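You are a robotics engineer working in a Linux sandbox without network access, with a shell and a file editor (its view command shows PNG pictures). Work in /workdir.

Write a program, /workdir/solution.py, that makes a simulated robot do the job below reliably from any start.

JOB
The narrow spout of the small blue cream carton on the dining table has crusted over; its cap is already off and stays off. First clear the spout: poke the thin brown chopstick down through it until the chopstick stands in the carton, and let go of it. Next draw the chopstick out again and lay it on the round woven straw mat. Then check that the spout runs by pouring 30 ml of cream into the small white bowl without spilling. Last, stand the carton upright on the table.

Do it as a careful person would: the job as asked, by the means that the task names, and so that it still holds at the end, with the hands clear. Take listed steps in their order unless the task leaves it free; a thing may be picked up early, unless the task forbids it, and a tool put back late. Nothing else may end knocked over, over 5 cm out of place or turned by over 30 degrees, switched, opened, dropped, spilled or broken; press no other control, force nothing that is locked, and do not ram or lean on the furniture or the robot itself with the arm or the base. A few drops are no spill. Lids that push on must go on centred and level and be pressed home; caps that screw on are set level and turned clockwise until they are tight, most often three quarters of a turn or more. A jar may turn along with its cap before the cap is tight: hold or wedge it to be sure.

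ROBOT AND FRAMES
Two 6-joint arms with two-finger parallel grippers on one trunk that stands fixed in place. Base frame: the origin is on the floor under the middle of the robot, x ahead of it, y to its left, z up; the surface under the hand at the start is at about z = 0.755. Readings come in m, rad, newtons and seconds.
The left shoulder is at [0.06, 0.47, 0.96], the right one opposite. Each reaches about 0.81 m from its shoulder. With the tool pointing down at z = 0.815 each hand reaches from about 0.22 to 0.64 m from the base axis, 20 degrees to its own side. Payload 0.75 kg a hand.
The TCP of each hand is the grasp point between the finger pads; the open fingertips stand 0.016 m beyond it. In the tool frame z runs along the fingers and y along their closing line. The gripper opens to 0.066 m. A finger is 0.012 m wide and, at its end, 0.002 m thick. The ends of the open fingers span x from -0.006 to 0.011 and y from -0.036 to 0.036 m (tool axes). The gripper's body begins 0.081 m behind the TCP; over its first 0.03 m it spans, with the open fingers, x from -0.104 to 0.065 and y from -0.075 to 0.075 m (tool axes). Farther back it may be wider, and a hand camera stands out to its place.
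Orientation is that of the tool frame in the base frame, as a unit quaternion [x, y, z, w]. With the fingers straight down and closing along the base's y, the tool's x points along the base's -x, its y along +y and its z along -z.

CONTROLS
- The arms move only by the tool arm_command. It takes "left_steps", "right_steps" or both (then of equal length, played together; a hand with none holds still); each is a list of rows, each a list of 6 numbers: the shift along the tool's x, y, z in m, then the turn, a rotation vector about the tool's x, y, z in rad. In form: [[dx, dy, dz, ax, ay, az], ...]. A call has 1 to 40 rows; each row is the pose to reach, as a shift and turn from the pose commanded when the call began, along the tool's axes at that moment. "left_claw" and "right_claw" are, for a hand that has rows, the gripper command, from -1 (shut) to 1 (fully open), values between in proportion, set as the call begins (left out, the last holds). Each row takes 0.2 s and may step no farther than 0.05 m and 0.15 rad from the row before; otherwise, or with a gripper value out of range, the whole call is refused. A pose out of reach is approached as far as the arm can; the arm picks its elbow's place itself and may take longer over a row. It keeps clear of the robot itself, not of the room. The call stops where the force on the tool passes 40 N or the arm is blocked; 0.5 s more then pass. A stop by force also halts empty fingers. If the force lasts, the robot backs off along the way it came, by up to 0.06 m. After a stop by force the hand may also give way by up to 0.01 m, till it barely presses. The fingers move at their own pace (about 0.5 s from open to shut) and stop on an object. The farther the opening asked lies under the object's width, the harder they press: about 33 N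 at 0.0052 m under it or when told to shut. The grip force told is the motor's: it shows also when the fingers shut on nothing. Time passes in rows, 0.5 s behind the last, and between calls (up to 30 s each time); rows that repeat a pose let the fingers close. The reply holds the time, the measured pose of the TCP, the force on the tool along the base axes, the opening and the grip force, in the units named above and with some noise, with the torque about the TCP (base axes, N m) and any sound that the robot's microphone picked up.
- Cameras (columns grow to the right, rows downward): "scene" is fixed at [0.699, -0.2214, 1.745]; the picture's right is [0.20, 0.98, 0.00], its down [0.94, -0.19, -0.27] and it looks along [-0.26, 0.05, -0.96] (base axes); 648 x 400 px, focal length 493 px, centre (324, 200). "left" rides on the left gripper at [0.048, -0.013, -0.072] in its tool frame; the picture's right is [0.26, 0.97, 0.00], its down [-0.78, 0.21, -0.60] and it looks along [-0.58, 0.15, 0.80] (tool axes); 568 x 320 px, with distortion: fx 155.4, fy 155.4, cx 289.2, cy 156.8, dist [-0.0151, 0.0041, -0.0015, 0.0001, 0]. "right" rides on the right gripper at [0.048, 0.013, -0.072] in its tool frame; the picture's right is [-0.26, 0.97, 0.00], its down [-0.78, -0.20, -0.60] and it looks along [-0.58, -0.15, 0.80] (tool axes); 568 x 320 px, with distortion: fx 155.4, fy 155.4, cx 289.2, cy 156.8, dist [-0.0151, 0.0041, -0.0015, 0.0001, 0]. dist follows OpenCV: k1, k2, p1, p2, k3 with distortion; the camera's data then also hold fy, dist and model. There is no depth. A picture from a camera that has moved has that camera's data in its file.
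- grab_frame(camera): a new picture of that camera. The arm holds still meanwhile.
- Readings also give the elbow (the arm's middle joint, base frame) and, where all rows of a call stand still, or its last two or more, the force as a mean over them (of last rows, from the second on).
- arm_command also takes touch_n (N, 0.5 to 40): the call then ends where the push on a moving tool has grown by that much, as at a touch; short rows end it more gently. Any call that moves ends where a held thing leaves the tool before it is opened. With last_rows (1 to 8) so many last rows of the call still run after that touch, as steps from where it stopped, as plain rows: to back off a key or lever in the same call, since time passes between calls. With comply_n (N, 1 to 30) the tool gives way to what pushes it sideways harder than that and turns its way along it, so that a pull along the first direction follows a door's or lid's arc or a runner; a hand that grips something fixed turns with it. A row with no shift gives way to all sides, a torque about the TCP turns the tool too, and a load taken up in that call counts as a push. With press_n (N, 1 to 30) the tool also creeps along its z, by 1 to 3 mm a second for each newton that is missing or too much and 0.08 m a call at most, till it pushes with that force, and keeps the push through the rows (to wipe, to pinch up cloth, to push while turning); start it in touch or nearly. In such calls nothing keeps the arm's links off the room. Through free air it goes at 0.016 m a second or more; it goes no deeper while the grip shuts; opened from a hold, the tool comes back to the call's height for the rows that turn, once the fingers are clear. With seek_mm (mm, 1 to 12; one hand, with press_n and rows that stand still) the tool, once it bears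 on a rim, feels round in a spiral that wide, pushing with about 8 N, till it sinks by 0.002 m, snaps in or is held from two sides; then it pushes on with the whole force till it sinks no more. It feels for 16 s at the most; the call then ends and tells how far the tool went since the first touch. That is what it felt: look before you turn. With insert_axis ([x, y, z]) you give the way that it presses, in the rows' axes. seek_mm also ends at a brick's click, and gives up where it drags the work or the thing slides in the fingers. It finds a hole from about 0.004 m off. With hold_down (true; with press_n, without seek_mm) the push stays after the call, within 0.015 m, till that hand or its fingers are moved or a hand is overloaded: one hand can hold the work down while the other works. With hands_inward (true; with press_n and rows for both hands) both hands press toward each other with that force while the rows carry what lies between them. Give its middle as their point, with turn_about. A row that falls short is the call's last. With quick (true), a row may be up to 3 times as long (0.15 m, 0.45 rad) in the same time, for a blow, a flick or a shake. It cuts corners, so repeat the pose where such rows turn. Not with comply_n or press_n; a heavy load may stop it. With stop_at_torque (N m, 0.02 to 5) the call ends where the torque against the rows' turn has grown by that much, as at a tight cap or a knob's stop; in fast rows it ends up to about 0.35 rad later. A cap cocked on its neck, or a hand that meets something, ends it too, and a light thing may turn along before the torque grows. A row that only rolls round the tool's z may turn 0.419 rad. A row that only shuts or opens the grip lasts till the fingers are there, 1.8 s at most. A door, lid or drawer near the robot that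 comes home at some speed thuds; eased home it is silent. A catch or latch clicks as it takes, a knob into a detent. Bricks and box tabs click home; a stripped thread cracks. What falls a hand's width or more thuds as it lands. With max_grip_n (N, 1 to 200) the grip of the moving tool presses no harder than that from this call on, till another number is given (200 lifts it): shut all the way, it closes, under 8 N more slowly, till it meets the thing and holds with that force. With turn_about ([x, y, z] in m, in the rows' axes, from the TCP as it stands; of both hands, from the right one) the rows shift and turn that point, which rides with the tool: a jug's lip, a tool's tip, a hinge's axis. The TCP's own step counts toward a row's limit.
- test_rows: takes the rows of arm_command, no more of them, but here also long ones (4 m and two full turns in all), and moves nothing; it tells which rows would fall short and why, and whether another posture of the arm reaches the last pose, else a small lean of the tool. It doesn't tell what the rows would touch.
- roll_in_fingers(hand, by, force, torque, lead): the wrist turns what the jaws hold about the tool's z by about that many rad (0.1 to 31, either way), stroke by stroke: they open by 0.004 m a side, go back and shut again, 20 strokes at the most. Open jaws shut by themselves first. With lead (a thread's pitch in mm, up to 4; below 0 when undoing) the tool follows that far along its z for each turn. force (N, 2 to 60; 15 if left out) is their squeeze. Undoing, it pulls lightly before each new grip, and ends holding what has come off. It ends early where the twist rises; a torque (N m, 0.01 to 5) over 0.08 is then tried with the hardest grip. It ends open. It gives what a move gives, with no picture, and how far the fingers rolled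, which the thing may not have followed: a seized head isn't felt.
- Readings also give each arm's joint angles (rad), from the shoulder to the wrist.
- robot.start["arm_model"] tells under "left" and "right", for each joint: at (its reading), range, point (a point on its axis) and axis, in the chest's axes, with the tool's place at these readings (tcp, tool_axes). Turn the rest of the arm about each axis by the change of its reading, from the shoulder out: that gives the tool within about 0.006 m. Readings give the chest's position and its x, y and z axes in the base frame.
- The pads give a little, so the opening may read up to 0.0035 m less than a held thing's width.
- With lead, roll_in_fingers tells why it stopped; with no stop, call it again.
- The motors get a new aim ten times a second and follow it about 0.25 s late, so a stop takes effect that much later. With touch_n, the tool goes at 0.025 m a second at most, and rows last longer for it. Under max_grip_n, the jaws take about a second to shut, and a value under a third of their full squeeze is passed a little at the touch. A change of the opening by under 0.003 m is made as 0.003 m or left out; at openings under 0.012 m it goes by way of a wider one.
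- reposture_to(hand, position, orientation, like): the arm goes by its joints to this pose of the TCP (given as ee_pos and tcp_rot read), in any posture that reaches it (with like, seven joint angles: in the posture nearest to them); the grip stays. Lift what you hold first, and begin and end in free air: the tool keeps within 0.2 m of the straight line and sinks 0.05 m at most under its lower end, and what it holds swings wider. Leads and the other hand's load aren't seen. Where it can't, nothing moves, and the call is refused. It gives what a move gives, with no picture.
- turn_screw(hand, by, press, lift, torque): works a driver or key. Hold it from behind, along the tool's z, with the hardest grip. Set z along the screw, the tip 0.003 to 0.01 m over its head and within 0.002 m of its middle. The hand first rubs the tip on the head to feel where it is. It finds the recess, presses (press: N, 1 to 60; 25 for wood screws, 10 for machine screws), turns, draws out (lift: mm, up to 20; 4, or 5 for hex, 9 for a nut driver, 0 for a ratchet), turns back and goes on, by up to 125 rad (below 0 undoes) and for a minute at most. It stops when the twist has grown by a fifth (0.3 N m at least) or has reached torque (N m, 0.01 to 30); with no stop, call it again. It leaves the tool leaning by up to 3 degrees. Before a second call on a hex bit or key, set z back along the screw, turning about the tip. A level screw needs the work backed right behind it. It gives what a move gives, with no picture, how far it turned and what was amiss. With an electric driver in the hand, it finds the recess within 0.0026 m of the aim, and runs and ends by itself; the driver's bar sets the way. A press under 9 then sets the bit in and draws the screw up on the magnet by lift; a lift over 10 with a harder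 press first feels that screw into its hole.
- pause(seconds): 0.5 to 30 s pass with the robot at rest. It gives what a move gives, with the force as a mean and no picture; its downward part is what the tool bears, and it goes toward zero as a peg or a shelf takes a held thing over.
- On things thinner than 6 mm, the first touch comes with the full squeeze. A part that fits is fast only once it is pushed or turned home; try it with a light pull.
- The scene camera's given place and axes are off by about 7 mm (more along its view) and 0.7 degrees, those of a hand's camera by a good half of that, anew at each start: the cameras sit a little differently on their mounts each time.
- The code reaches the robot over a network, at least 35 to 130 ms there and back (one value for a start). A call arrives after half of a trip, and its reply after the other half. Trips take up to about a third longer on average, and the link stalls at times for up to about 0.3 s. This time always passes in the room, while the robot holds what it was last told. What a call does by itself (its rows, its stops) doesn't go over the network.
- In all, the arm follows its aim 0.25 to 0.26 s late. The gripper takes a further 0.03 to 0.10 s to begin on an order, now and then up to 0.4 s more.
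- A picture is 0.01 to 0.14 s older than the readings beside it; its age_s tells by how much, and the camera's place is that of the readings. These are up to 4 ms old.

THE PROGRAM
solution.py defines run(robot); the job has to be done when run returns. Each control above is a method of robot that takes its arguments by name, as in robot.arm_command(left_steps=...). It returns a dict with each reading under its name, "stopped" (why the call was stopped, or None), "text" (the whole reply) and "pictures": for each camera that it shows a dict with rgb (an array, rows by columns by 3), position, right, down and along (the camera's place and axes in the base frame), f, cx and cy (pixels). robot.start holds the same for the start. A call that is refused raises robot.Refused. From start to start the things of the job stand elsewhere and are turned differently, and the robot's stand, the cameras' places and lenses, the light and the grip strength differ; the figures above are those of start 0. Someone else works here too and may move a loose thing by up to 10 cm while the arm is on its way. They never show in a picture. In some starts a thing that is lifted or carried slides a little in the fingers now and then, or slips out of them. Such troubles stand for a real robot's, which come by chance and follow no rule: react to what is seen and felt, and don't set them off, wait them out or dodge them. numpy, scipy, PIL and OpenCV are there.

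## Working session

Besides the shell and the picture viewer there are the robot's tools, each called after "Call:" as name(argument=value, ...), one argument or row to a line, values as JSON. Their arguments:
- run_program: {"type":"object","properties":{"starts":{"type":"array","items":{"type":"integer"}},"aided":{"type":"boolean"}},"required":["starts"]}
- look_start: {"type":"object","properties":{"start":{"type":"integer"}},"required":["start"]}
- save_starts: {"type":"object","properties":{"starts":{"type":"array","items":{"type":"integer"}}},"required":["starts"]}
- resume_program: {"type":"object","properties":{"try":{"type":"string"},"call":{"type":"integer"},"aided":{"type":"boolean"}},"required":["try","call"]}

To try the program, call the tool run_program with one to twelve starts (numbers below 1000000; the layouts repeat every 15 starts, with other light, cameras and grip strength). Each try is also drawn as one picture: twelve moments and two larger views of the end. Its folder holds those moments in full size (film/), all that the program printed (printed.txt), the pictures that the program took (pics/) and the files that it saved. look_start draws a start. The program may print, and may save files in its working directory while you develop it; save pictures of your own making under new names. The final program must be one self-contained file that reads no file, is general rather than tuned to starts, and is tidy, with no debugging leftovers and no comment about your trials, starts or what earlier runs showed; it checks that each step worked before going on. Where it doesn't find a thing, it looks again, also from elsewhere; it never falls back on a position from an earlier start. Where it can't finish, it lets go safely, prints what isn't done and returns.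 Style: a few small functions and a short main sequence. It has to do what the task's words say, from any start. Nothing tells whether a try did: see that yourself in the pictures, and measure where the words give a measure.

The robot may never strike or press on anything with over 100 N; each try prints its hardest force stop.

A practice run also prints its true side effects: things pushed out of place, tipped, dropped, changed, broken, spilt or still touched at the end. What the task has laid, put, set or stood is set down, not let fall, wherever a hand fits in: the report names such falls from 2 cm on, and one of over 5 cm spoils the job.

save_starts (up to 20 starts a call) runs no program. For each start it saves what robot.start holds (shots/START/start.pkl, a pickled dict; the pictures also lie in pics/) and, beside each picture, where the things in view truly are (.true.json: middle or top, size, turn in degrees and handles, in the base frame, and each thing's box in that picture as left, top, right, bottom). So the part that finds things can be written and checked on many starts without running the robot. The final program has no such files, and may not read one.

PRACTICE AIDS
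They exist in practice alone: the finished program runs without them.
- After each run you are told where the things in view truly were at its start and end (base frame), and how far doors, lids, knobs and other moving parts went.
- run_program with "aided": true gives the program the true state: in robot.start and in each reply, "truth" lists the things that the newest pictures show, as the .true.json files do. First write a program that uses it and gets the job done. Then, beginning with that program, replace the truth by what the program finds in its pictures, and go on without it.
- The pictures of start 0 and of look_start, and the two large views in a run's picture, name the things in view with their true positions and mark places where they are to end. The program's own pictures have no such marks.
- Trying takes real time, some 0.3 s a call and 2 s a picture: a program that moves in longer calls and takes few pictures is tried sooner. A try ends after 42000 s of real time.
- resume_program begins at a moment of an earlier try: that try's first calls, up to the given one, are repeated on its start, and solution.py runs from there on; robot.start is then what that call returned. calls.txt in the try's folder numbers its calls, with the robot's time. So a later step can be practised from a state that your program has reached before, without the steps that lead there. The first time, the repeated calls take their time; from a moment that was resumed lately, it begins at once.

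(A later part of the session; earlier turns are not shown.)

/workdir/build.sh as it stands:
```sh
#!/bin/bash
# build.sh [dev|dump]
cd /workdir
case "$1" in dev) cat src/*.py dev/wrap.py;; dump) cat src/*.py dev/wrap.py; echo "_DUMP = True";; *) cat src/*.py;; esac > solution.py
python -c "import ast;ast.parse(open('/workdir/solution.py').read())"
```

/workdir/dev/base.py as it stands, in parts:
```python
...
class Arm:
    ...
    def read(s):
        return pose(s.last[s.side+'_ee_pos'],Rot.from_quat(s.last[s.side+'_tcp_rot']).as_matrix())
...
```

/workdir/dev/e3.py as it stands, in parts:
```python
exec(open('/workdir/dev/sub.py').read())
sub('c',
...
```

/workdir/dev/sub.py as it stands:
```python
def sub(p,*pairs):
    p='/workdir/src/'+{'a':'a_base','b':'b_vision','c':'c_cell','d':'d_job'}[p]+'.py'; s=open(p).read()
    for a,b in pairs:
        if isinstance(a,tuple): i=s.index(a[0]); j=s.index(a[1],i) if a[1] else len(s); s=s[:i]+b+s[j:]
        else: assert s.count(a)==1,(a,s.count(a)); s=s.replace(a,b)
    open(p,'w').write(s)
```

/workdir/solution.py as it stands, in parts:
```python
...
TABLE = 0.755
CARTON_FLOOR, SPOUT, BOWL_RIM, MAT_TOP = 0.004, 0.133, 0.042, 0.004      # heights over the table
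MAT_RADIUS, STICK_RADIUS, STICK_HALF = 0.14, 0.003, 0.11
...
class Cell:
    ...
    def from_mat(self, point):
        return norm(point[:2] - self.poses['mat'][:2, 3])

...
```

```bash
cd /workdir && cat src/d_job.py
```

```text
# ------------------------------------------------------------------------------- taking and leaving

def table_spots(cell):
    """Spots before the right arm that lie as far ahead as some part of the mat, and so on the table."""
    return grid(cell.poses['mat'][0, 3] + np.arange(-0.1, 0.07, 0.04), np.arange(-0.5, 0, 0.04), [TABLE])


def approach(cell, plans, look, touch):
    """Go to where the best plan begins and look from there, until the plan suits what is seen."""
    arm = cell.right
    plan = cell.choose(arm, plans(), touch)
    for _ in range(5):
        cell.travel(arm, plan.q)
        look()
        plan = cell.choose(arm, plans(), touch)
        if np.abs(plan.q - arm.q).max() < 0.25:
            cell.way_out = plan.path[0]
            return plan.path
    raise Failure('things keep changing their places')


def take(cell, name, plans, opening, newtons, mark=None):
    """Grip a thing and carry it clear, with an eye on it or on a mark that it stands in.
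    A plan leads from afar to near it, to the grip and on."""
    arm, mark = cell.right, mark or name
    arm.grip(opening)
    afar, near, grip, *onward = approach(cell, plans, lambda: cell.find(mark), (name, 'table'))
    arm.reach(afar, near)
    cell.confirm(mark)
    arm.reach(grip, pace=0.6)
    arm.grip(0, newtons)
    if arm.opening < LEAST_WIDTH[name]:
        raise Failure(f'the fingers missed the {name}')
    hold = inv(grip) @ cell.poses[name]
    cell.grasp_view, = cell.look('right')
    cell.load, cell.hold = name, hold @ turn(X, pi * (hold[:3, 2] @ hold[:3, 3] > 0))
    cell.origin = arm.tool() @ cell.hold
    cell.way_out = onward[-1]
    arm.follow(*onward, pace=0.7)
    cell.way_out = None


def leave(cell, path, opening):
    """Lower the held thing to its place, let go and back away. A path leads from afar there and away."""
    arm, (afar, place, *away) = cell.right, path
    arm.reach(afar, move(0.008 * Z) @ place, pace=0.7)
    arm.follow(place, pace=0.2)
    cell.feel()
    cell.load, cell.way_out = None, away[0]
    arm.grip(opening)
    arm.follow(*away, pace=0.7)
    cell.way_out = None


# ---------------------------------------------------------------------------------------- chopstick
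# Its pose has z toward the gripped end; slant is its long part's angle from the fingers, away from the camera.
LEAST_SLANT = radians(38)


def level_grip(heading, slant):
    """The turn of the tool in which a chopstick held at a slant lies level, pointing along a heading."""
    return aim(heading, abs(slant), pi * (slant < 0))


def threaded(cell, stick, way, out):
    """A chopstick turned to lie along a way through the spout, its tip that far out of it."""
    pose = swing(stick[:3, 2], way) @ stick
    pose[:3, 3] = cell.poses['carton'][:3, 3] + SPOUT * Z + (out + STICK_HALF) * way / norm(way)
    return pose


def off_spout(cell):
    """How far the chopstick's axis passes from the middle of the spout."""
    return norm((inv(cell.poses['stick']) @ cell.poses['carton'] @ [0, 0, SPOUT, 1])[:2])


def stands(cell):
    stick = cell.poses['stick']
    return stick[2, 2] > 0.9 and off_spout(cell) < 0.012 and stick[2, 3] < TABLE + SPOUT


def lying_grips(cell, slants):
    """Plans to pick up the lying chopstick near one end, at the first slant that will do."""
    for end, (rank, slant), along in product((0, pi), enumerate(radians(slants)), (0.085, 0.065, 0.045)):
        stick = cell.poses['stick'] @ turn(X, end)
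        point = stick[:3, 3] + along * stick[:3, 2]
        point[2] = TABLE + STICK_RADIUS + MAT_TOP * (cell.from_mat(point) < MAT_RADIUS)
        depth = 0.016 - (STICK_RADIUS - 0.006 * abs(np.cos(slant))) / abs(np.sin(slant))
        grip = move(point) @ level_grip(bearing(-stick[:3, 2]), slant) @ move(-depth * Z)
        yield Plan(0.15 * rank + 5 * (0.085 - along), move(np.outer([0.13, 0.025, 0, 0.023], Z)) @ grip)


def inward_plans(cell):
    """Plans to carry the held chopstick away from the table's edge, low over the table, and to raise it there."""
    here, depth = cell.right.tool(), cell.poses['stick'][0, 3]
    yield Plan(2, [move(0.13 * Z) @ here])
    for shift in grid(np.arange(0, 0.13, 0.02), np.arange(-0.12, 0.13, 0.04), [0]):
        path = move([0.2 * shift, shift, shift + 0.11 * Z]) @ here
        yield Plan(6 * max(0, 0.54 - depth - shift[0]) + norm(shift), path)


def pick_stick(cell, slants):
    cell.park(cell.left)
    cell.find('stick', lookouts=2)
    take(cell, 'stick', lambda: lying_grips(cell, slants), 0.034, 200)
    cell.right.follow(*cell.choose(cell.right, inward_plans(cell), ('table', 'cap'), [cell.right.flip]).path, pace=0.7)


def standing_grips(cell):
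    """Plans to take the standing chopstick by its top and draw it out, leaning it toward the shoulder."""
    if not stands(cell):
        raise Failure('the chopstick is no longer where it stood')
    stick = cell.poses['stick']
    outward = bearing(stick[:3, 3] - cell.right.shoulder)
    leaning = aim(outward, radians(-105))[:3, 2]
    drawn = [threaded(cell, stick, stick[:3, 2] + share * (leaning - stick[:3, 2]), out)
             for share, out in ((0.3, -0.08), (0.65, -0.03), (1, 0.03))]
    for pitch, aside in product((50, 40, 30), range(-60, 61, 10)):
        grip = (move(stick[:3, 3] + 0.09 * stick[:3, 2]) @ swing(Z, stick[:3, 2])
                @ aim(outward + radians(aside), radians(pitch), pi) @ move(-0.007 * Z))
        yield Plan((50 - pitch) / 60 + abs(aside) / 300, [grip @ move(-0.07 * Z), grip @ move(-0.03 * Z), grip,
                                                         *drawn @ inv(stick) @ grip])


def poke_plans(cell):
    """Plans to lower the held chopstick through the spout to the carton's floor and back away, best
    from the right, which leaves room for the left hand."""
    for spin in np.arange(0, 2 * pi, pi / 12):
        afar, place = (threaded(cell, turn(Z, spin), Z, out) @ inv(cell.hold)
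                       for out in (0.05, CARTON_FLOOR + 0.002 - SPOUT))
        yield Plan(abs(bearing(place[:3, 2]) - 1.4) / 4, [afar, place, place @ move(-0.06 * Z)])


def lay_plans(cell, spots, cost):
    """Plans to lay the held chopstick level on one of the spots; cost rates where its ends come to lie.
    One that has sagged too far for that lands on its tip and turns back in the fingers."""
    held = np.arctan2(cell.hold[0, 2], -cell.hold[2, 2])
    slant = held if abs(held) > LEAST_SLANT else LEAST_SLANT
    hold, height = turn(Y, held - slant) @ cell.hold, 0.1 + 0.2 * np.sin(slant - held)
    for spot, heading in product(spots, np.arange(0, 2 * pi, pi / 18)):
        tool = level_grip(heading, slant)
        stick, fingers = tool @ hold, carried(tool, FINGER_BALLS)
        place = move(spot - [*stick[:2, 3], (fingers[:, 2] - fingers[:, 3]).min() - 0.001]) @ tool
        away = place @ move(-0.03 * Z)
        yield Plan(cost(spot + np.outer([-STICK_HALF, STICK_HALF], stick[:3, 2])),
                   [move(height * Z) @ place, place, away, move(0.08 * Z) @ away])


def table_plans(cell):
    front = cell.poses['mat'][0, 3] - 0.11
    return lay_plans(cell, table_spots(cell)[::2], lambda ends: 20 * max(0, front - ends[:, 0].min()))


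def mat_plans(cell):
    def cost(ends):
        return 2 * cell.from_mat(ends.mean(0)) + 20 * max(0, *(cell.from_mat(end) - 0.13 for end in ends))

    middle = cell.poses['mat'][:3, 3] + MAT_TOP * Z
    inward = aim(bearing(cell.right.shoulder - middle), 0)[:3, 2]
    return lay_plans(cell, middle + np.outer([0, 0.01, 0.02, 0.03, 0.05, 0.07, 0.1], inward), cost)


def spout_posts(cell, heading):
    """Plans for the left hand's camera to look down at the spout along about a heading."""
    spout = move(cell.poses['carton'][:3, 3] + SPOUT * Z)
    for aside, dip, distance, swivel in product(range(-40, 41, 10), (34, 26), (0.21, 0.26, 0.32, 0.4), (0, -30, 30)):
        way = radians(heading + aside)
        eye = (spout @ aim(way, radians(dip)) @ move(-distance * Z))[:3, 3]
        yield Plan(abs(aside) / 80 + (34 - dip) / 50 + 2 * (distance - 0.21) + abs(swivel) / 400,
                   [move(eye) @ aim(way + radians(swivel), radians(dip + 5)) @ move(-HAND_CAMERA)])


def spout_views(cell):
    """Pictures of the spout from two sides, taken with the left hand's camera."""
    views = []
    for heading in (-25, -95):
        cell.travel(cell.left, cell.choose(cell.left, spout_posts(cell, heading)).q)
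        views += cell.look('left')
    return views


def watch_spout(cell):
    """Measure the held chopstick against the spout's hole."""
    views = spout_views(cell)
    if cell.locate('carton', views + cell.look('scene')) < SEEN:
        cell.find('carton')
        return
    seen, spout = cell.settle('spout', views, cell.poses['carton'], np.repeat([0.003, 0], 3))
    if seen > SEEN:
        cell.poses['carton'][:2, 3] = spout[:2, 3]
    if cell.track_stick(views, ends=True) < SEEN:
        raise Failure('the chopstick does not show in the hand')


def thread_stick(cell):
    """Line the held chopstick up over the spout and push its tip in; gives the tip's height over the table."""
    arm = cell.right
    for share in (1, 0.6, 0.6, 0.6, 0.6):                               # small moves tend to overshoot
        step = gap(arm.tool(), threaded(cell, cell.poses['stick'], Z, 0.012) @ inv(cell.hold))
        arm.reach(arm.tool() @ twist(share * step), pace=0.6)
        watch_spout(cell)
        if not 0.0025 < off_spout(cell) < 0.015:
            break
    if off_spout(cell) > 0.0035:
        raise Failure('the chopstick misses the spout')
    arm.follow(move(-0.034 * Z) @ arm.tool(), pace=0.4)
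    watch_spout(cell)
    return cell.poses['stick'][2, 3] - STICK_HALF - TABLE


def poke_spout(cell):
    """stand the chopstick in the carton"""
    if not cell.load:
        cell.find('stick')
        if stands(cell):
            return
        pick_stick(cell, (-90, -70, 90, 65, -50))
    approach(cell, lambda: poke_plans(cell), lambda: watch_spout(cell), ('carton',))
    height = thread_stick(cell)
    if height > SPOUT - 0.011 or off_spout(cell) > 0.012:
        raise Failure('the chopstick does not go into the spout')
    place = move((CARTON_FLOOR + 0.002 - height) * Z) @ cell.right.tool()
    leave(cell, [cell.right.tool(), place, place @ move(-0.06 * Z)], FULL_OPENING)
    cell.robot.pause(seconds=1)
    cell.find('stick')
    if not stands(cell):
        raise Failure('the chopstick does not stand in the carton')


def lay_stick(cell):
    """draw the chopstick out and lay it on the mat"""
    def look():
        cell.find('mat')
        cell.track_stick(cell.look('scene', 'left'))

    if not cell.load:
        cell.find('stick')
        if stands(cell):
            cell.locate('stick', spout_views(cell) + cell.look('scene', 'right'))
            take(cell, 'stick', lambda: standing_grips(cell), 0.05, 200, mark='carton')
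        else:
            pick_stick(cell, (45, 65, -90))
        cell.track_stick(cell.look('scene', 'left'))
    cell.park(cell.left)
    leave(cell, approach(cell, lambda: mat_plans(cell), look, ('table',)), 0.03)
    cell.park(cell.right)
    cell.find('stick')
    if cell.poses['stick'][2, 3] > TABLE + 0.02 or cell.from_mat(cell.poses['stick'][:3, 3]) > 0.11:
        raise Failure('the chopstick does not lie on the mat')


# ------------------------------------------------------------------------------------------- carton

# The cream in the bowl: ml, and the height and radius of its surface.
POOL = np.array([[1, 0.008, 0.016], [4.5, 0.012, 0.021], [12.7, 0.0165, 0.027], [23.6, 0.0205, 0.031],
                 [30.5, 0.0226, 0.0327], [39, 0.025, 0.0344], [51, 0.0284, 0.0356], [80, 0.035, 0.0372]])
DRY_TILT, LAST_TILT, TILT_STEP = radians(66), radians(102), radians(1.5)
ENOUGH_ML, ML_PER_RAD = WANTED_ML - 3, 550
GRIP_HEIGHT = 0.1


def roll_for(tool, hold, tilt):
    """The roll of the hand that gives the held carton a tilt."""
    rolls = np.linspace(0.9, -0.9, 91)
    return np.interp(tilt, np.arccos((tool @ turn(Z, rolls) @ hold)[:, 2, 2]), rolls)


def pour_paths(cell, hold):
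    """Ways to pour, each with its cost: the tool with the carton upright beside the bowl, then with the
    spout over the bowl at the least and the greatest tilt. The hand's camera looks into the bowl."""
    bowl = cell.poses['bowl'][:3, 3]
    for aside, swerve in product(range(-40, 61, 10), (0, -25, 25)):
        heading = bearing(bowl - cell.right.shoulder) + radians(aside)
        upright, way = turn(Z, heading - bearing(inv(hold)[:3, 2])), aim(heading + radians(70), 0)[:3, 2]
        beside = move(bowl - 0.105 * way + 0.05 * Z) @ turn(Z, radians(swerve)) @ upright @ inv(hold)
        level = move(bowl + 0.094 * Z) @ turn(np.cross(Z, way), radians(88)) @ upright @ move(-SPOUT * Z) @ inv(hold)
        tipped = level @ turn(Z, roll_for(level, hold, [DRY_TILT, LAST_TILT]))
        yield abs(aside) / 400 + abs(swerve) / 300, [beside, *tipped]


def carton_grips(cell):
    """Plans to take the carton by two sides near its top, such that the hand can go on to pour."""
    carton = cell.poses['carton']
    for face, pitch in product(range(4), (15, 28, 40)):
        grip = carton @ turn(Z, face * pi / 2) @ move(GRIP_HEIGHT * Z) @ aim(0, radians(pitch), pi)
        near = grip @ move(-0.06 * Z)
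        for cost, later in pour_paths(cell, inv(grip) @ carton):
            yield Plan(cost + (pitch - 15) / 100, [move(0.05 * Z) @ near, near, grip, move(0.05 * Z) @ grip], later)


def take_carton(cell):
    if not cell.load:
        cell.park(cell.left)
        for name in ('carton', 'bowl'):
            cell.find(name)
        take(cell, 'carton', lambda: carton_grips(cell), FULL_OPENING, 18)


def carry_to_bowl(cell):
    """Carry the carton to where it stands upright beside the bowl; gives the pose in which to begin."""
    arm = cell.right
    for _ in range(4):
        cell.find('bowl')
        cell.track_carton()
        if norm(inv(cell.hold)[:3, 3] - GRIP_HEIGHT * Z) > 0.012:
            stand_carton(cell)
            raise Failure('the carton slides too far between the fingers')
        here, plans = arm.tool(), []
        for cost, (beside, *later) in pour_paths(cell, cell.hold):
            plans.append(Plan(cost, [here, beside], later))
            plans.append(Plan(cost + 0.2, [here, move(0.03 * Z) @ here, move(0.03 * Z) @ beside, beside], later))
        plan = cell.choose(arm, plans, ('table',), [arm.flip])
        there = norm(gap(here, plan.path[-1])[:3]) < 0.02
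        arm.follow(*plan.path[-1 if there else 1:], pace=0.7)
        if there:
            return plan.later[0]
    raise Failure('the bowl keeps changing its place')


def gauge(cell, wait):
    """The ml of cream that the hand's camera sees in the bowl, by the size of its bright surface."""
    view, = cell.look('right', wait=wait)
    seen, bowl = cell.settle('bowl', [view], cell.poses['bowl'], np.array([0.01, 0.01, 0.002, 0, 0, 0]))
    cell.poses['bowl'] = move(TABLE * Z - bowl[2, 3] * Z) @ bowl
    if seen < SEEN or norm((bowl - cell.poses['carton'] @ move(SPOUT * Z))[:2, 3]) > 0.025:
        raise Failure('the bowl is not under the spout')
    volumes, spokes = np.arange(2, 80, 0.25), ring(1, 0, 72)[:, 0]
    heights, radii = (np.interp(volumes, POOL[:, 0], column)[:, None, None] for column in POOL.T[1:])
    image = view.tinted('bowl', (0.33, 0.33, 0.33))
    inside, outside = (sample(image, view.project(bowl[:3, 3] + heights * Z + (radii + step) * spokes, view.eye()))
                       for step in (-0.0006, 0.0006))
    edge = np.nansum(np.clip(inside - outside, -8, 8), 1) / (np.isfinite(inside - outside).sum(1) + 10)
    edge = gaussian_filter1d(edge, 3) - np.interp(volumes, [10, 20], [1.9, 2.5])
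    return volumes[edge.argmax()] if edge.max() > 0 else 0


def tip(cell, tilt, seconds):
    """Tilt the carton by the wrist alone and let some time pass; gives the ml then seen in the bowl."""
    arm = cell.right
    ahead = roll_for(arm.tool(), cell.hold, tilt)
    if ahead < -0.07:                                                   # take up the joint's play short of the aim
        arm.roll(arm.q[5] + ahead + 0.03)
    arm.roll(arm.q[5] + roll_for(arm.tool(), cell.hold, tilt))
    return gauge(cell, seconds)


def pour_spell(cell):
    """Hold the carton at its tilt for a while and, if cream runs, tip it back; gives the ml in the bowl."""
    flowing = tip(cell, cell.tilt, 1 if cell.poured else 1.5)
    if max(flowing, cell.poured) < 4:
        return 0
    for _ in range(3):
        if max(flowing, cell.poured) < 0.6 * WANTED_ML:                 # a pool that is still filling looks small
            flowing = tip(cell, cell.tilt, 1)
    return np.median([flowing - 2, tip(cell, cell.tilt - radians(7), 3), tip(cell, cell.tilt - radians(11), 1)])


def pour_cream(cell):
    """pour 30 ml of cream into the bowl"""
    if cell.poured >= ENOUGH_ML:
        return
    take_carton(cell)
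    begin = carry_to_bowl(cell)
    cell.way_out = cell.right.tool()
    cell.right.reach(begin)
    cell.tilt = max(cell.tilt, DRY_TILT)
    while cell.poured < ENOUGH_ML:
        if cell.tilt > LAST_TILT:
            raise Failure('too little cream comes out of the spout')
        cell.poured = max(cell.poured, pour_spell(cell))
        cell.tilt += min((WANTED_ML - 1.5 - cell.poured) / ML_PER_RAD, TILT_STEP)
    tip(cell, DRY_TILT, 1)
    cell.right.follow(cell.way_out)
    cell.way_out = None


def set_down_plans(cell):
    """Plans to stand the held carton where it came from, or else on another free spot."""
    here = cell.right.tool()
    for spot in [cell.origin[:3, 3], *table_spots(cell)]:
        place = move(spot - cell.origin[:3, 3] - 0.001 * Z) @ cell.origin @ inv(cell.hold)
        away = place @ move(-0.06 * Z)
        if cell.from_mat(spot) > MAT_RADIUS + 0.03 or np.allclose(spot, cell.origin[:3, 3]):
            for rise in (0, 0.03):
                over = [here, move(rise * Z) @ here, move((0.05 + rise) * Z) @ place]
                yield Plan(norm(spot - cell.origin[:3, 3]) + 5 * rise, [*over, place, away, move(0.05 * Z) @ away])


def stand_carton(cell):
    """stand the carton upright on the table"""
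    arm = cell.right
    take_carton(cell)
    for _ in range(2):
        cell.track_carton()
        _, *over, place, near, afar = cell.choose(arm, set_down_plans(cell), ('table',), [arm.flip]).path
        arm.follow(*over, pace=0.7)
    cell.way_out = over[-1]
    leave(cell, [over[-1], place, near, afar], FULL_OPENING)
    cell.find('carton')
    cell.park(arm)


# ------------------------------------------------------------------------------------------ the job

def recover(cell):
    """After a failure, take the right hand out of any tight spot and, if it is empty, out of the cameras' way."""
    arm = cell.right
    with suppress(Failure):
        cell.look(wait=1)
    if not cell.load:
        arm.grip(max(arm.opening, 0.034))
    way_out, cell.way_out = cell.way_out, None
    if way_out is not None:
        arm.follow(way_out, pace=0.7)
    for idle in [cell.left] if cell.load else [cell.left, arm]:
        with suppress(Failure):
            cell.park(idle)


def let_go(cell):
    """Put down whatever is still held and take both hands away."""
    recover(cell)
    if cell.load == 'carton':
        stand_carton(cell)
    elif cell.load:
        leave(cell, approach(cell, lambda: table_plans(cell), cell.feel, ('table',)), 0.03)
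    for arm in cell.arms.values():
        cell.park(arm)


def attempt(cell, step):
    """Carry out a step, beginning anew after a failure, and now and then with empty hands.
    Gives the last failure, or None once the step is done."""
    trouble = None
    for failures in range(9):
        try:
            if failures in (3, 6):
                let_go(cell)
            elif failures:
                recover(cell)
            step(cell)
            return None
        except (Failure, cell.robot.Refused) as failure:
            trouble = failure
    return trouble


def find_things(cell):
    """find the things on the table"""
    cell.survey()


def run(robot):
    cell = Cell(robot)
    steps = [find_things, poke_spout, lay_stick, pour_cream, stand_carton]
    for done, step in enumerate(steps):
        trouble = attempt(cell, step)
        if trouble:
            attempt(cell, let_go)
            print(f'Gave up: {trouble}. Not done:', '; '.join(step.__doc__ for step in steps[done:]))
            return
```

```bash
cd /workdir/dev && export OMP_NUM_THREADS=1 OPENBLAS_NUM_THREADS=1 && cat x6.py && cat sub.py && cat wrap.py && ls ../runs | tail -15
```

```text
from off import *
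for run in sorted(glob.glob('/workdir/runs/02[469]_*')):
    st,log,C=pickle.load(open(f'{run}/log.pkl','rb')); txt=open(f'{run}/verbose.txt').read().splitlines()
    if not C: continue
    cell=Cell(Feed(st))
    for n,e in C[0]['errors'].items(): cell.errors[n][:]=e
    for i,(n,kw,r) in enumerate(log):
        if n=='arm_command' and kw.get('right_claw')==-1 and kw.get('max_grip_n')==200 and r:
            zs=[]
            for j in range(i-3,i+1):
                if log[j][0]=='arm_command': cell.reading.update(log[j][2]); T=cell.right.tool(); zs.append(((T@[0,0,.016,1])[2]-TABLE)*1e3)
            if T[2,3]>.8 or i>len(log)-15: continue
            h=[l for l in txt if 'track_stick' in l and int(l.split()[0])>i][:3]
            hz=[float(l.split('[')[1].split(']')[0].split()[2])*1e3 for l in h]
            print(run[-11:],i+1,'tip z',np.array(zs).round(1),'down %.2f'%T[2,2],'w %.1f'%(r['right_gripper_width']*1e3),'Fz',r['right_contact_force'][2],'hold z',np.round(hz,1) if r['right_gripper_width']>.0007 else 'MISS')
def sub(p,*pairs):
    p='/workdir/src/'+{'a':'a_base','b':'b_vision','c':'c_cell','d':'d_job'}[p]+'.py'; s=open(p).read()
    for a,b in pairs:
        if isinstance(a,tuple): i=s.index(a[0]); j=s.index(a[1],i) if a[1] else len(s); s=s[:i]+b+s[j:]
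        else: assert s.count(a)==1,(a,s.count(a)); s=s.replace(a,b)
    open(p,'w').write(s)


# ---- dev wrapper
import pickle as _pk, traceback as _tb, time as _tm
np.set_printoptions(precision=4, suppress=True, linewidth=170)
_run = run
_CASES, _OUT, _CELL, _DUMP = [], [], [], False
def _say(*a, loud=False):
    _OUT.append(' '.join(map(str, a)))
    if loud: print(_OUT[-1][:150])
class _Rec:
    def __init__(s, robot):
        s._r = robot; s.start = robot.start; s.Refused = robot.Refused; s.log = []; s.truth = {}
        for t in robot.start.get('truth') or []: s.truth[t['name']] = t
    def __getattr__(s, name):
        def call(**kw):
            try: r = getattr(s._r, name)(**kw)
            except s._r.Refused as e:
                s.log.append((name, kw, None)); _say(len(s.log), 'REFUSED', name, e, loud=True); raise
            s.log.append((name, kw, r))
            if r.get('stopped'): _say(len(s.log), 'STOPPED', r['stopped'], loud=True)
            for t in r.get('truth') or []: s.truth[t['name']] = t
            return r
        return call
def run(robot):
    rec = _Rec(robot)
    try:
        _run(rec)
        if _DUMP and _OUT and 'stand_carton DONE' in _OUT[-1]: _dump(_CELL[0])
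    except Exception: _tb.print_exc(); _say(_tb.format_exc())
    _say('cpu', _tm.process_time(), 'calls', len(rec.log))
    _pk.dump((rec.start, rec.log, _CASES), open('log.pkl', 'wb')); open('verbose.txt', 'w').write('\n'.join(_OUT) + '\n')
_init = View.__init__
def _vinit(s, cell, camera): _init(s, cell, camera); s.call = len(cell.robot.log)
View.__init__ = _vinit
def _case(c, kind, name, views):
    _CASES.append(dict(kind=kind, name=name, call=len(c.robot.log), views=[(v.call, v.camera, v.postures) for v in views], poses=dict(c.poses), load=c.load, hold=c.hold,
                       errors={k: e.copy() for k, e in c.errors.items()}, truth=dict(c.robot.truth)))
_STEPS = ('poke_spout', 'lay_stick', 'pour_cream', 'stand_carton', 'find_things', 'let_go')
def _spy(cls, name, fmt, pre=None):
    f = getattr(cls, name) if isinstance(cls, type) else cls[name]
    def g(*a, **k):
        if pre: pre(*a)
        try: r = f(*a, **k)
        except Failure as e:
            if name in _STEPS: _say(len(a[0].robot.log), 'FAILURE', name, e, loud=True)
            raise
        t = fmt(r, *a)
        if t: _say(len(a[0].robot.log), name, t)
        return r
    g.__doc__ = f.__doc__
    if isinstance(cls, type): setattr(cls, name, g)
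    else: cls[name] = g
_NM = {'mat': 'woven place mat', 'bowl': 'ramekin', 'carton': 'heavy cream carton', 'stick': 'chopstick', 'cap': 'lid', 'spout': 'heavy cream carton'}
def _tr(c, n, p):
    t = c.robot.truth.get(_NM[n])
    if not t: return ''
    mid = p[:3, 3] + p[:3, 2] * {'mat': .002, 'bowl': .021, 'carton': .0665, 'stick': 0, 'cap': .0055, 'spout': .0665}[n]
    return 'err %s tilt %s' % (((mid - t['centre']) * 1e3).round(0), t.get('tilt'))
_spy(Cell, 'locate', lambda r, *a: None, lambda c, n, v, *a: _case(c, 'locate', n, v))
_spy(Cell, 'track_stick', lambda r, c, *a: 'seen %.2f hold %s %s %s' % (r, c.hold[:3, 3], c.hold[:3, 2], _tr(c, 'stick', c.poses['stick'])), lambda c, v, *a: _case(c, 'track', c.load, v))
_spy(Cell, 'track_carton', lambda r, c: 'hold %s %s %s' % (c.hold[:3, 3], c.hold[:3, 2], _tr(c, 'carton', c.poses['carton'])))
_spy(Cell, 'calibrate', lambda r, c, v: ' '.join('%s %.2f %s' % (k, support([w for w in v if w.camera == k], 'mat', c.poses['mat']), np.degrees(e[:6]).round(1) if k != 'scene' else '') for k, e in c.errors.items()))
_spy(Cell, 'settle', lambda r, c, n, v, *a: None if (n != 'stick' and len(v) == 1 and r[0] > .35) else '%s %.2f %s z %s %s' % (n, r[0], r[1][:3, 3], r[1][:3, 2].round(2), _tr(c, n, r[1])))
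_spy(Cell, 'choose', lambda r, c, arm, *a: '%s cost %.2f q %s' % (arm.side, r.cost, r.q.round(2)))
def _rel(c):
    t = c.robot.truth
    return np.round(1e3 * (np.subtract(t['chopstick']['centre'], t[_NM['carton']]['centre']) - [0, 0, .0665 + .11])) if t else ''
_spy(globals(), 'watch_spout', lambda r, c: 'miss %.4f est %s true %s hold %s %s' % (off_spout(c), np.round(1e3 * (c.poses['stick'][:3, 3] - c.poses['carton'][:3, 3] - [0, 0, .243]), 1), _rel(c), c.hold[:3, 3], c.hold[:3, 2]))
_spy(globals(), 'thread_stick', lambda r, c: 'in %.4f miss %.4f true %s' % (r - SPOUT, off_spout(c), _rel(c)))
_spy(globals(), 'take', lambda r, c, n, *a: '%s width %.4f' % (n, c.right.opening))
_spy(globals(), 'tip', lambda r, c, t, s: 'to %.1f is %.1f ml %.1f t %.0f' % (np.degrees(t), np.degrees(np.arccos(c.poses['carton'][2, 2])), r, c.right.reading['t']))
for _n in _STEPS: _spy(globals(), _n, lambda r, c: 'DONE t %.0f' % c.right.reading['t'])

_spy(globals(), 'find_things', lambda r, c: _CELL.append(c))
def _dump(cell):
    arm, b = cell.right, cell.poses['bowl'][:3, 3]
    def plans():
        for aside, side, pitch, roll in product(range(-30, 31, 10), (1, -1), (80, 65, 50), (0, pi)):
            h = bearing(b - arm.shoulder) + radians(aside)
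            grip = move(b + side * .041 * aim(h + pi / 2, 0)[:3, 2] + .040 * Z) @ aim(h, radians(pitch), roll)
            up = move(.13 * Z) @ grip; p = move(up[:3, 3])
            yield Plan(abs(aside) / 100 + (80 - pitch) / 100, [move(.08 * Z) @ grip, grip, up], [p @ aim(h, radians(pitch), roll) @ turn(Z, 0)])
    arm.grip(.02); pl = cell.choose(arm, plans(), ('bowl',)); cell.travel(arm, pl.q); arm.reach(*pl.path[:2]); arm.grip(0); arm.follow(pl.path[2], pace=.6)
    _say('bowl grip', arm.opening)
    q = arm.ordered.copy(); q[1:3] = .1, 1.5; best = None
    def down(q): return -(arm.links(q)[2] @ inv(pl.path[1]))[2, 2]
    g = np.tile(q, (1, 1)).repeat(13 * 13 * 7, 0); g[:, 3:] = grid(np.linspace(-3, 3, 13), np.linspace(-1.5, 1.5, 7), np.linspace(-3, 3, 13))
    g = [x for x in g if down(x) > .75 and abs(x[4]) > .2 and arm.links(x)[2][2, 3] > .9]
    goal = min(g, key=lambda x: np.abs(x - arm.q).sum() + 3 * (arm.links(x)[2][2, 3] - .9))
    arm.play(arm.sweep(arm.ordered, goal)); cell.robot.pause(seconds=8); _say('dumped', down(goal), arm.opening)
026_start76
027_start57
028_start60
029_start55
029_start57
029_start61
029_start64
029_start65
029_start66
029_start67
029_start68
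029_start69
029_start71
029_start72
029_start73
```

```bash
cd /workdir/dev && export OMP_NUM_THREADS=1 OPENBLAS_NUM_THREADS=1 && timeout 500 python x6.py 2>&1 | tail -60
```

```text
024_start41 86 tip z [ 2.4 -0.2 -0. ] down -1.00 w 4.4 Fz 10.7 hold z [13.7 13.3 13.2]
024_start45 86 tip z [-0.  -0.3 -0.5] down -1.00 w 4.4 Fz 8.8 hold z [15.6 15.8 16. ]
024_start46 86 tip z [ 3.8  0.6 -0.8] down -1.00 w 4.6 Fz 4.4 hold z [15.2 15.9 15.6]
024_start47 87 tip z [ 0.9 -0.2 -0.5 -0.7] down -1.00 w 4.7 Fz 5.7 hold z [15.4 15.  14.3]
024_start48 87 tip z [3.2 0.8 0.4 0.4] down -1.00 w 0.0 Fz 5.9 hold z MISS
024_start48 212 tip z [0.8 0.8] down -1.00 w 4.4 Fz 5.1 hold z [15.1 15.4 15.3]
024_start51 87 tip z [-0.9 -1.8  1.2  4.9] down -1.00 w 0.0 Fz -4.4 hold z MISS
024_start51 109 tip z [0.7 0.1] down -1.00 w 4.6 Fz 7.0 hold z [16.  16.4 15.6]
024_start52 87 tip z [ 3.   1.4  0.4 -0.4] down -1.00 w 4.7 Fz 6.6 hold z [15.1 14.7 14.7]
024_start53 85 tip z [ 0.3 -0.4] down -1.00 w 4.5 Fz 7.0 hold z [15.  14.8 14.3]
024_start54 85 tip z [0.9 0.6] down -1.00 w 4.5 Fz 6.6 hold z [15.4 16.2 15.3]
024_start55 354 tip z [-0.9 -1.3  0.6  1.2] down -1.00 w 0.0 Fz -8.6 hold z MISS
024_start55 441 tip z [-0.1 -1.1 -1.1] down -1.00 w 0.0 Fz 4.0 hold z MISS
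024_start56 87 tip z [ 2.4 -0.  -0.  -0. ] down -1.00 w 4.7 Fz 5.2 hold z [22.9 21.7 22.2]
026_start45 121 tip z [-0.6  0.1  0.1  0.2] down -1.00 w 4.4 Fz 0.1 hold z [16.  16.4 16.8]
026_start48 155 tip z [0.4 0.1 0.4] down -1.00 w 30.4 Fz 18.5 hold z [15.6 15.3 14.8]
026_start50 121 tip z [2.4 0.1 0.1] down -1.00 w 4.5 Fz 7.6 hold z [13.7 14.  13.5]
026_start55 121 tip z [-0.7 -0.7 -0.7] down -1.00 w 4.5 Fz 7.9 hold z [13.3 14.4 14.2]
026_start57 122 tip z [3.9 1.5 0.9 1.2] down -1.00 w 4.6 Fz -0.3 hold z [16.2 16.8 16.1]
026_start58 121 tip z [ 3.3 -0.1 -0.6] down -1.00 w 4.6 Fz 8.5 hold z [12.7 12.7 12.8]
026_start59 121 tip z [6.3 0.7 0.7] down -1.00 w 4.4 Fz 9.3 hold z [13.3 12.5 11.6]
026_start60 119 tip z [-0.3 -0.3] down -1.00 w 4.5 Fz 9.6 hold z [14.7 15.2 15.5]
026_start62 122 tip z [-0.8 -0.6  0.1 -0.3] down -1.00 w 4.6 Fz -1.0 hold z [16.6 16.3 16.6]
026_start63 122 tip z [ 2.6  0.3 -0.4 -0.1] down -1.00 w 4.4 Fz 5.2 hold z [11.6 11.4 11.8]
026_start70 120 tip z [-0.8 -1.4] down -1.00 w 4.5 Fz 7.5 hold z [14.7 15.3 15.1]
026_start76 121 tip z [ 2.8 -0.3 -0.3] down -1.00 w 4.6 Fz 4.2 hold z [13.2 13.6 14. ]
029_start55 118 tip z [ 0.5 -0.4] down -1.00 w 4.5 Fz 5.3 hold z [15.6 14.5 15.1]
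029_start57 122 tip z [3.9 1.5 0.4 1.5] down -1.00 w 4.6 Fz 7.6 hold z [16.1 16.1 16.2]
029_start61 122 tip z [ 2.6  1.4 -0.3 -1.3] down -1.00 w 4.6 Fz 5.5 hold z [13.  13.8 13.1]
029_start64 120 tip z [0.3 0.1] down -1.00 w 4.5 Fz 7.3 hold z [15.6 16.1 15.2]
029_start65 120 tip z [0.7 0.7] down -1.00 w 4.6 Fz 7.7 hold z [13.3 12.9 13.4]
029_start66 121 tip z [ 0.5 -1.1  0.2  4.7] down -1.00 w 0.0 Fz -2.9 hold z MISS
029_start66 193 tip z [-1.7  0.2 -0.2  0.4] down -1.00 w 4.4 Fz -2.2 hold z [16.3 16.2 15.9]
029_start67 121 tip z [ 4.4 -0.2  0.3] down -1.00 w 4.4 Fz 5.2 hold z [15.2 15.4 15. ]
029_start68 120 tip z [ 0.2 -0.6] down -1.00 w 4.6 Fz 5.3 hold z [11.5 11.8 12.5]
029_start69 122 tip z [ 2.4  0.5 -1.4 -1.4] down -1.00 w 4.6 Fz 7.5 hold z [13.8 13.9 13.4]
029_start71 122 tip z [3.6 0.7 0.7 0.7] down -1.00 w 4.6 Fz 11.7 hold z [15.  15.4 15. ]
029_start72 122 tip z [5.4 1.5 1.  1. ] down -1.00 w 4.6 Fz 8.3 hold z [14.2 14.  13.9]
029_start73 122 tip z [2.7 1.  1.3 1.5] down -1.00 w 4.6 Fz 5.6 hold z [12.9 13.2 13.7]
```

```bash
cd /workdir && export OMP_NUM_THREADS=1 OPENBLAS_NUM_THREADS=1 && python - <<'E'
exec(open('dev/sub.py').read())
sub('d',
("""        point[2] = TABLE + STICK_RADIUS + MAT_TOP * (cell.from_mat(point) < MAT_RADIUS)
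""","""        point[2] = TABLE + STICK_RADIUS - BRUSH + MAT_TOP * (cell.from_mat(point) < MAT_RADIUS)
"""),
("""LEAST_SLANT = radians(38)
""","""LEAST_SLANT = radians(38)
BRUSH = 0.0015                                                          # the fingertips' aim under the surface
"""),
("""        except (Failure, cell.robot.Refused) as failure:
            trouble = failure
""","""        except (Failure, cell.robot.Refused) as failure:
            print(f'Setback: {failure}.')
            trouble = failure
"""),
("""for step in steps[done:]))
            return
""","""for step in steps[done:]))
            return
    print(f'Done, with about {cell.poured:.0f} ml of cream in the bowl.')
"""))
E
./build.sh && python - <<'E'
import ast,re,collections
s=open('/workdir/solution.py').read(); t=ast.parse(s)
names=collections.Counter(re.findall(r'[A-Za-z_]\w*',s))
for n in ast.walk(t):
    if isinstance(n,(ast.FunctionDef,ast.ClassDef)) and names[n.name]<2: print('unused def',n.name)
    if isinstance(n,ast.Name) and isinstance(n.ctx,ast.Store) and names[n.id]<2: print('unused',n.id,n.lineno)
    if isinstance(n,ast.alias) and names[n.asname or n.name]<2: print('unused imp',n.name)
    if isinstance(n,ast.Attribute) and isinstance(n.ctx,ast.Store) and names[n.attr]<2: print('attr',n.attr)
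print(max(map(len,s.splitlines())), len(s.splitlines()))
print(sorted([(n.end_lineno-n.lineno+1,n.name) for n in ast.walk(t) if isinstance(n,ast.FunctionDef)])[-8:])
E
cd dev && timeout 400 python kin.py 2>&1 | tail -20
```

```text
120 1250
[(18, 'find'), (19, 'carry_to_bowl'), (19, 'take'), (20, 'choose'), (20, 'lay_stick'), (20, 'travel'), (22, 'calibrate'), (39, 'fit')]
0 ok t 301 n 216 cpu 2.5 r0.00 r0.00 r0.17 r0.02 l0.26 l0.41 r0.02 l0.26 l0.41 l0.26 l0.41 l0.26 l0.41 r0.07 r0.07 r0.00 r0.00 r0.05 r0.05 r0.10 r0.05 r0.05 r0.09 r0.00
1 ok t 270 n 212 cpu 2.9 r0.00 r0.00 r0.14 r0.02 l0.18 l0.51 r0.02 l0.10 l0.51 l0.10 l0.51 l0.10 l0.51 r0.20 r0.20 r0.00 r0.00 r0.10 r0.10 r0.30 r0.10 r0.15 r0.00
2 ok t 287 n 212 cpu 3.4 r0.00 r0.00 r0.13 r0.02 l0.07 l0.00 r0.02 l0.07 l0.00 l0.07 l0.00 l0.07 l0.00 r0.03 r0.03 r0.04 r0.04 r0.10 r0.10 r0.30 r0.10 r0.15 r0.00
3 ok t 298 n 212 cpu 2.8 r0.00 r0.00 r0.18 r0.02 l0.00 l0.00 r0.02 l0.00 l0.00 l0.00 l0.00 l0.00 l0.00 r0.03 r0.03 r0.00 r0.00 r0.05 r0.05 r0.07 r0.05 r0.11 r0.00
4 ok t 266 n 212 cpu 4.5 r0.00 r0.00 r0.10 r0.02 l0.51 l0.83 r0.02 l0.51 l0.83 l0.51 l0.83 l0.51 l0.83 r0.03 r0.03 r0.00 r0.00 r0.10 r0.10 r0.10 r0.10 r0.00 r0.00
5 ok t 275 n 212 cpu 2.5 r0.00 r0.00 r0.21 r0.15 l0.26 l0.59 r0.15 l0.26 l0.58 l0.26 l0.58 l0.26 l0.58 r0.03 r0.03 r0.00 r0.00 r0.05 r0.05 r0.25 r0.05 r0.15 r0.00
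6 ok t 281 n 212 cpu 3.5 r0.00 r0.00 r0.52 r0.02 l0.39 l0.46 r0.02 l0.39 l0.46 l0.39 l0.46 l0.39 l0.46 r0.03 r0.03 r0.00 r0.00 r0.05 r0.05 r0.05 r0.05 r0.00 r0.00
7 ok t 293 n 212 cpu 2.8 r0.00 r0.00 r0.28 r0.02 l0.00 l0.00 r0.02 l0.00 l0.00 l0.00 l0.00 l0.00 l0.00 r0.03 r0.03 r0.25 r0.25 r0.07 r0.07 r0.28 r0.07 r0.15 r0.00
8 ok t 294 n 212 cpu 2.3 r0.00 r0.00 r0.89 r0.02 l0.00 l0.07 r0.02 l0.00 l0.07 l0.00 l0.07 l0.00 l0.07 r0.03 r0.03 r0.00 r0.00 r0.05 r0.05 r0.05 r0.05 r0.03 r0.00
9 ok t 267 n 212 cpu 2.2 r0.00 r0.00 r0.38 r0.02 l0.30 l0.46 r0.02 l0.34 l0.46 l0.34 l0.46 l0.34 l0.46 r0.03 r0.03 r0.00 r0.00 r0.05 r0.05 r0.25 r0.05 r0.13 r0.00
10 ok t 277 n 212 cpu 2.7 r0.00 r0.00 r0.62 r0.02 l0.34 l0.34 r0.02 l0.34 l0.34 l0.34 l0.34 l0.34 l0.34 r0.03 r0.03 r0.00 r0.00 r0.05 r0.05 r0.25 r0.05 r0.15 r0.00
11 ok t 273 n 212 cpu 2.6 r0.00 r0.00 r0.95 r0.02 l0.16 l0.34 r0.02 l0.18 l0.35 l0.18 l0.35 l0.18 l0.35 r0.03 r0.03 r0.04 r0.04 r0.05 r0.05 r0.25 r0.05 r0.10 r0.00
12 ok t 268 n 212 cpu 2.5 r0.00 r0.00 r0.59 r0.02 l0.51 l0.63 r0.02 l0.51 l0.58 l0.51 l0.58 l0.51 l0.58 r0.03 r0.03 r0.04 r0.04 r0.11 r0.11 r0.08 r0.11 r0.02 r0.00
13 ok t 273 n 212 cpu 2.5 r0.00 r0.00 r0.09 r0.02 l0.10 l0.41 r0.02 l0.10 l0.43 l0.10 l0.43 l0.10 l0.43 r0.03 r0.03 r0.26 r0.26 r0.11 r0.11 r0.31 r0.11 r0.15 r0.00
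14 ok t 281 n 212 cpu 2.6 r0.00 r0.00 r0.07 r0.02 l0.26 l0.46 r0.02 l0.26 l0.46 l0.26 l0.46 l0.26 l0.46 r0.03 r0.03 r0.02 r0.02 r0.05 r0.05 r0.25 r0.05 r0.05 r0.00
```

```bash
cd /workdir && cp -r src dev/src030 && cmp solution.py <(cat src/*.py)
```

```text
(no output)
```

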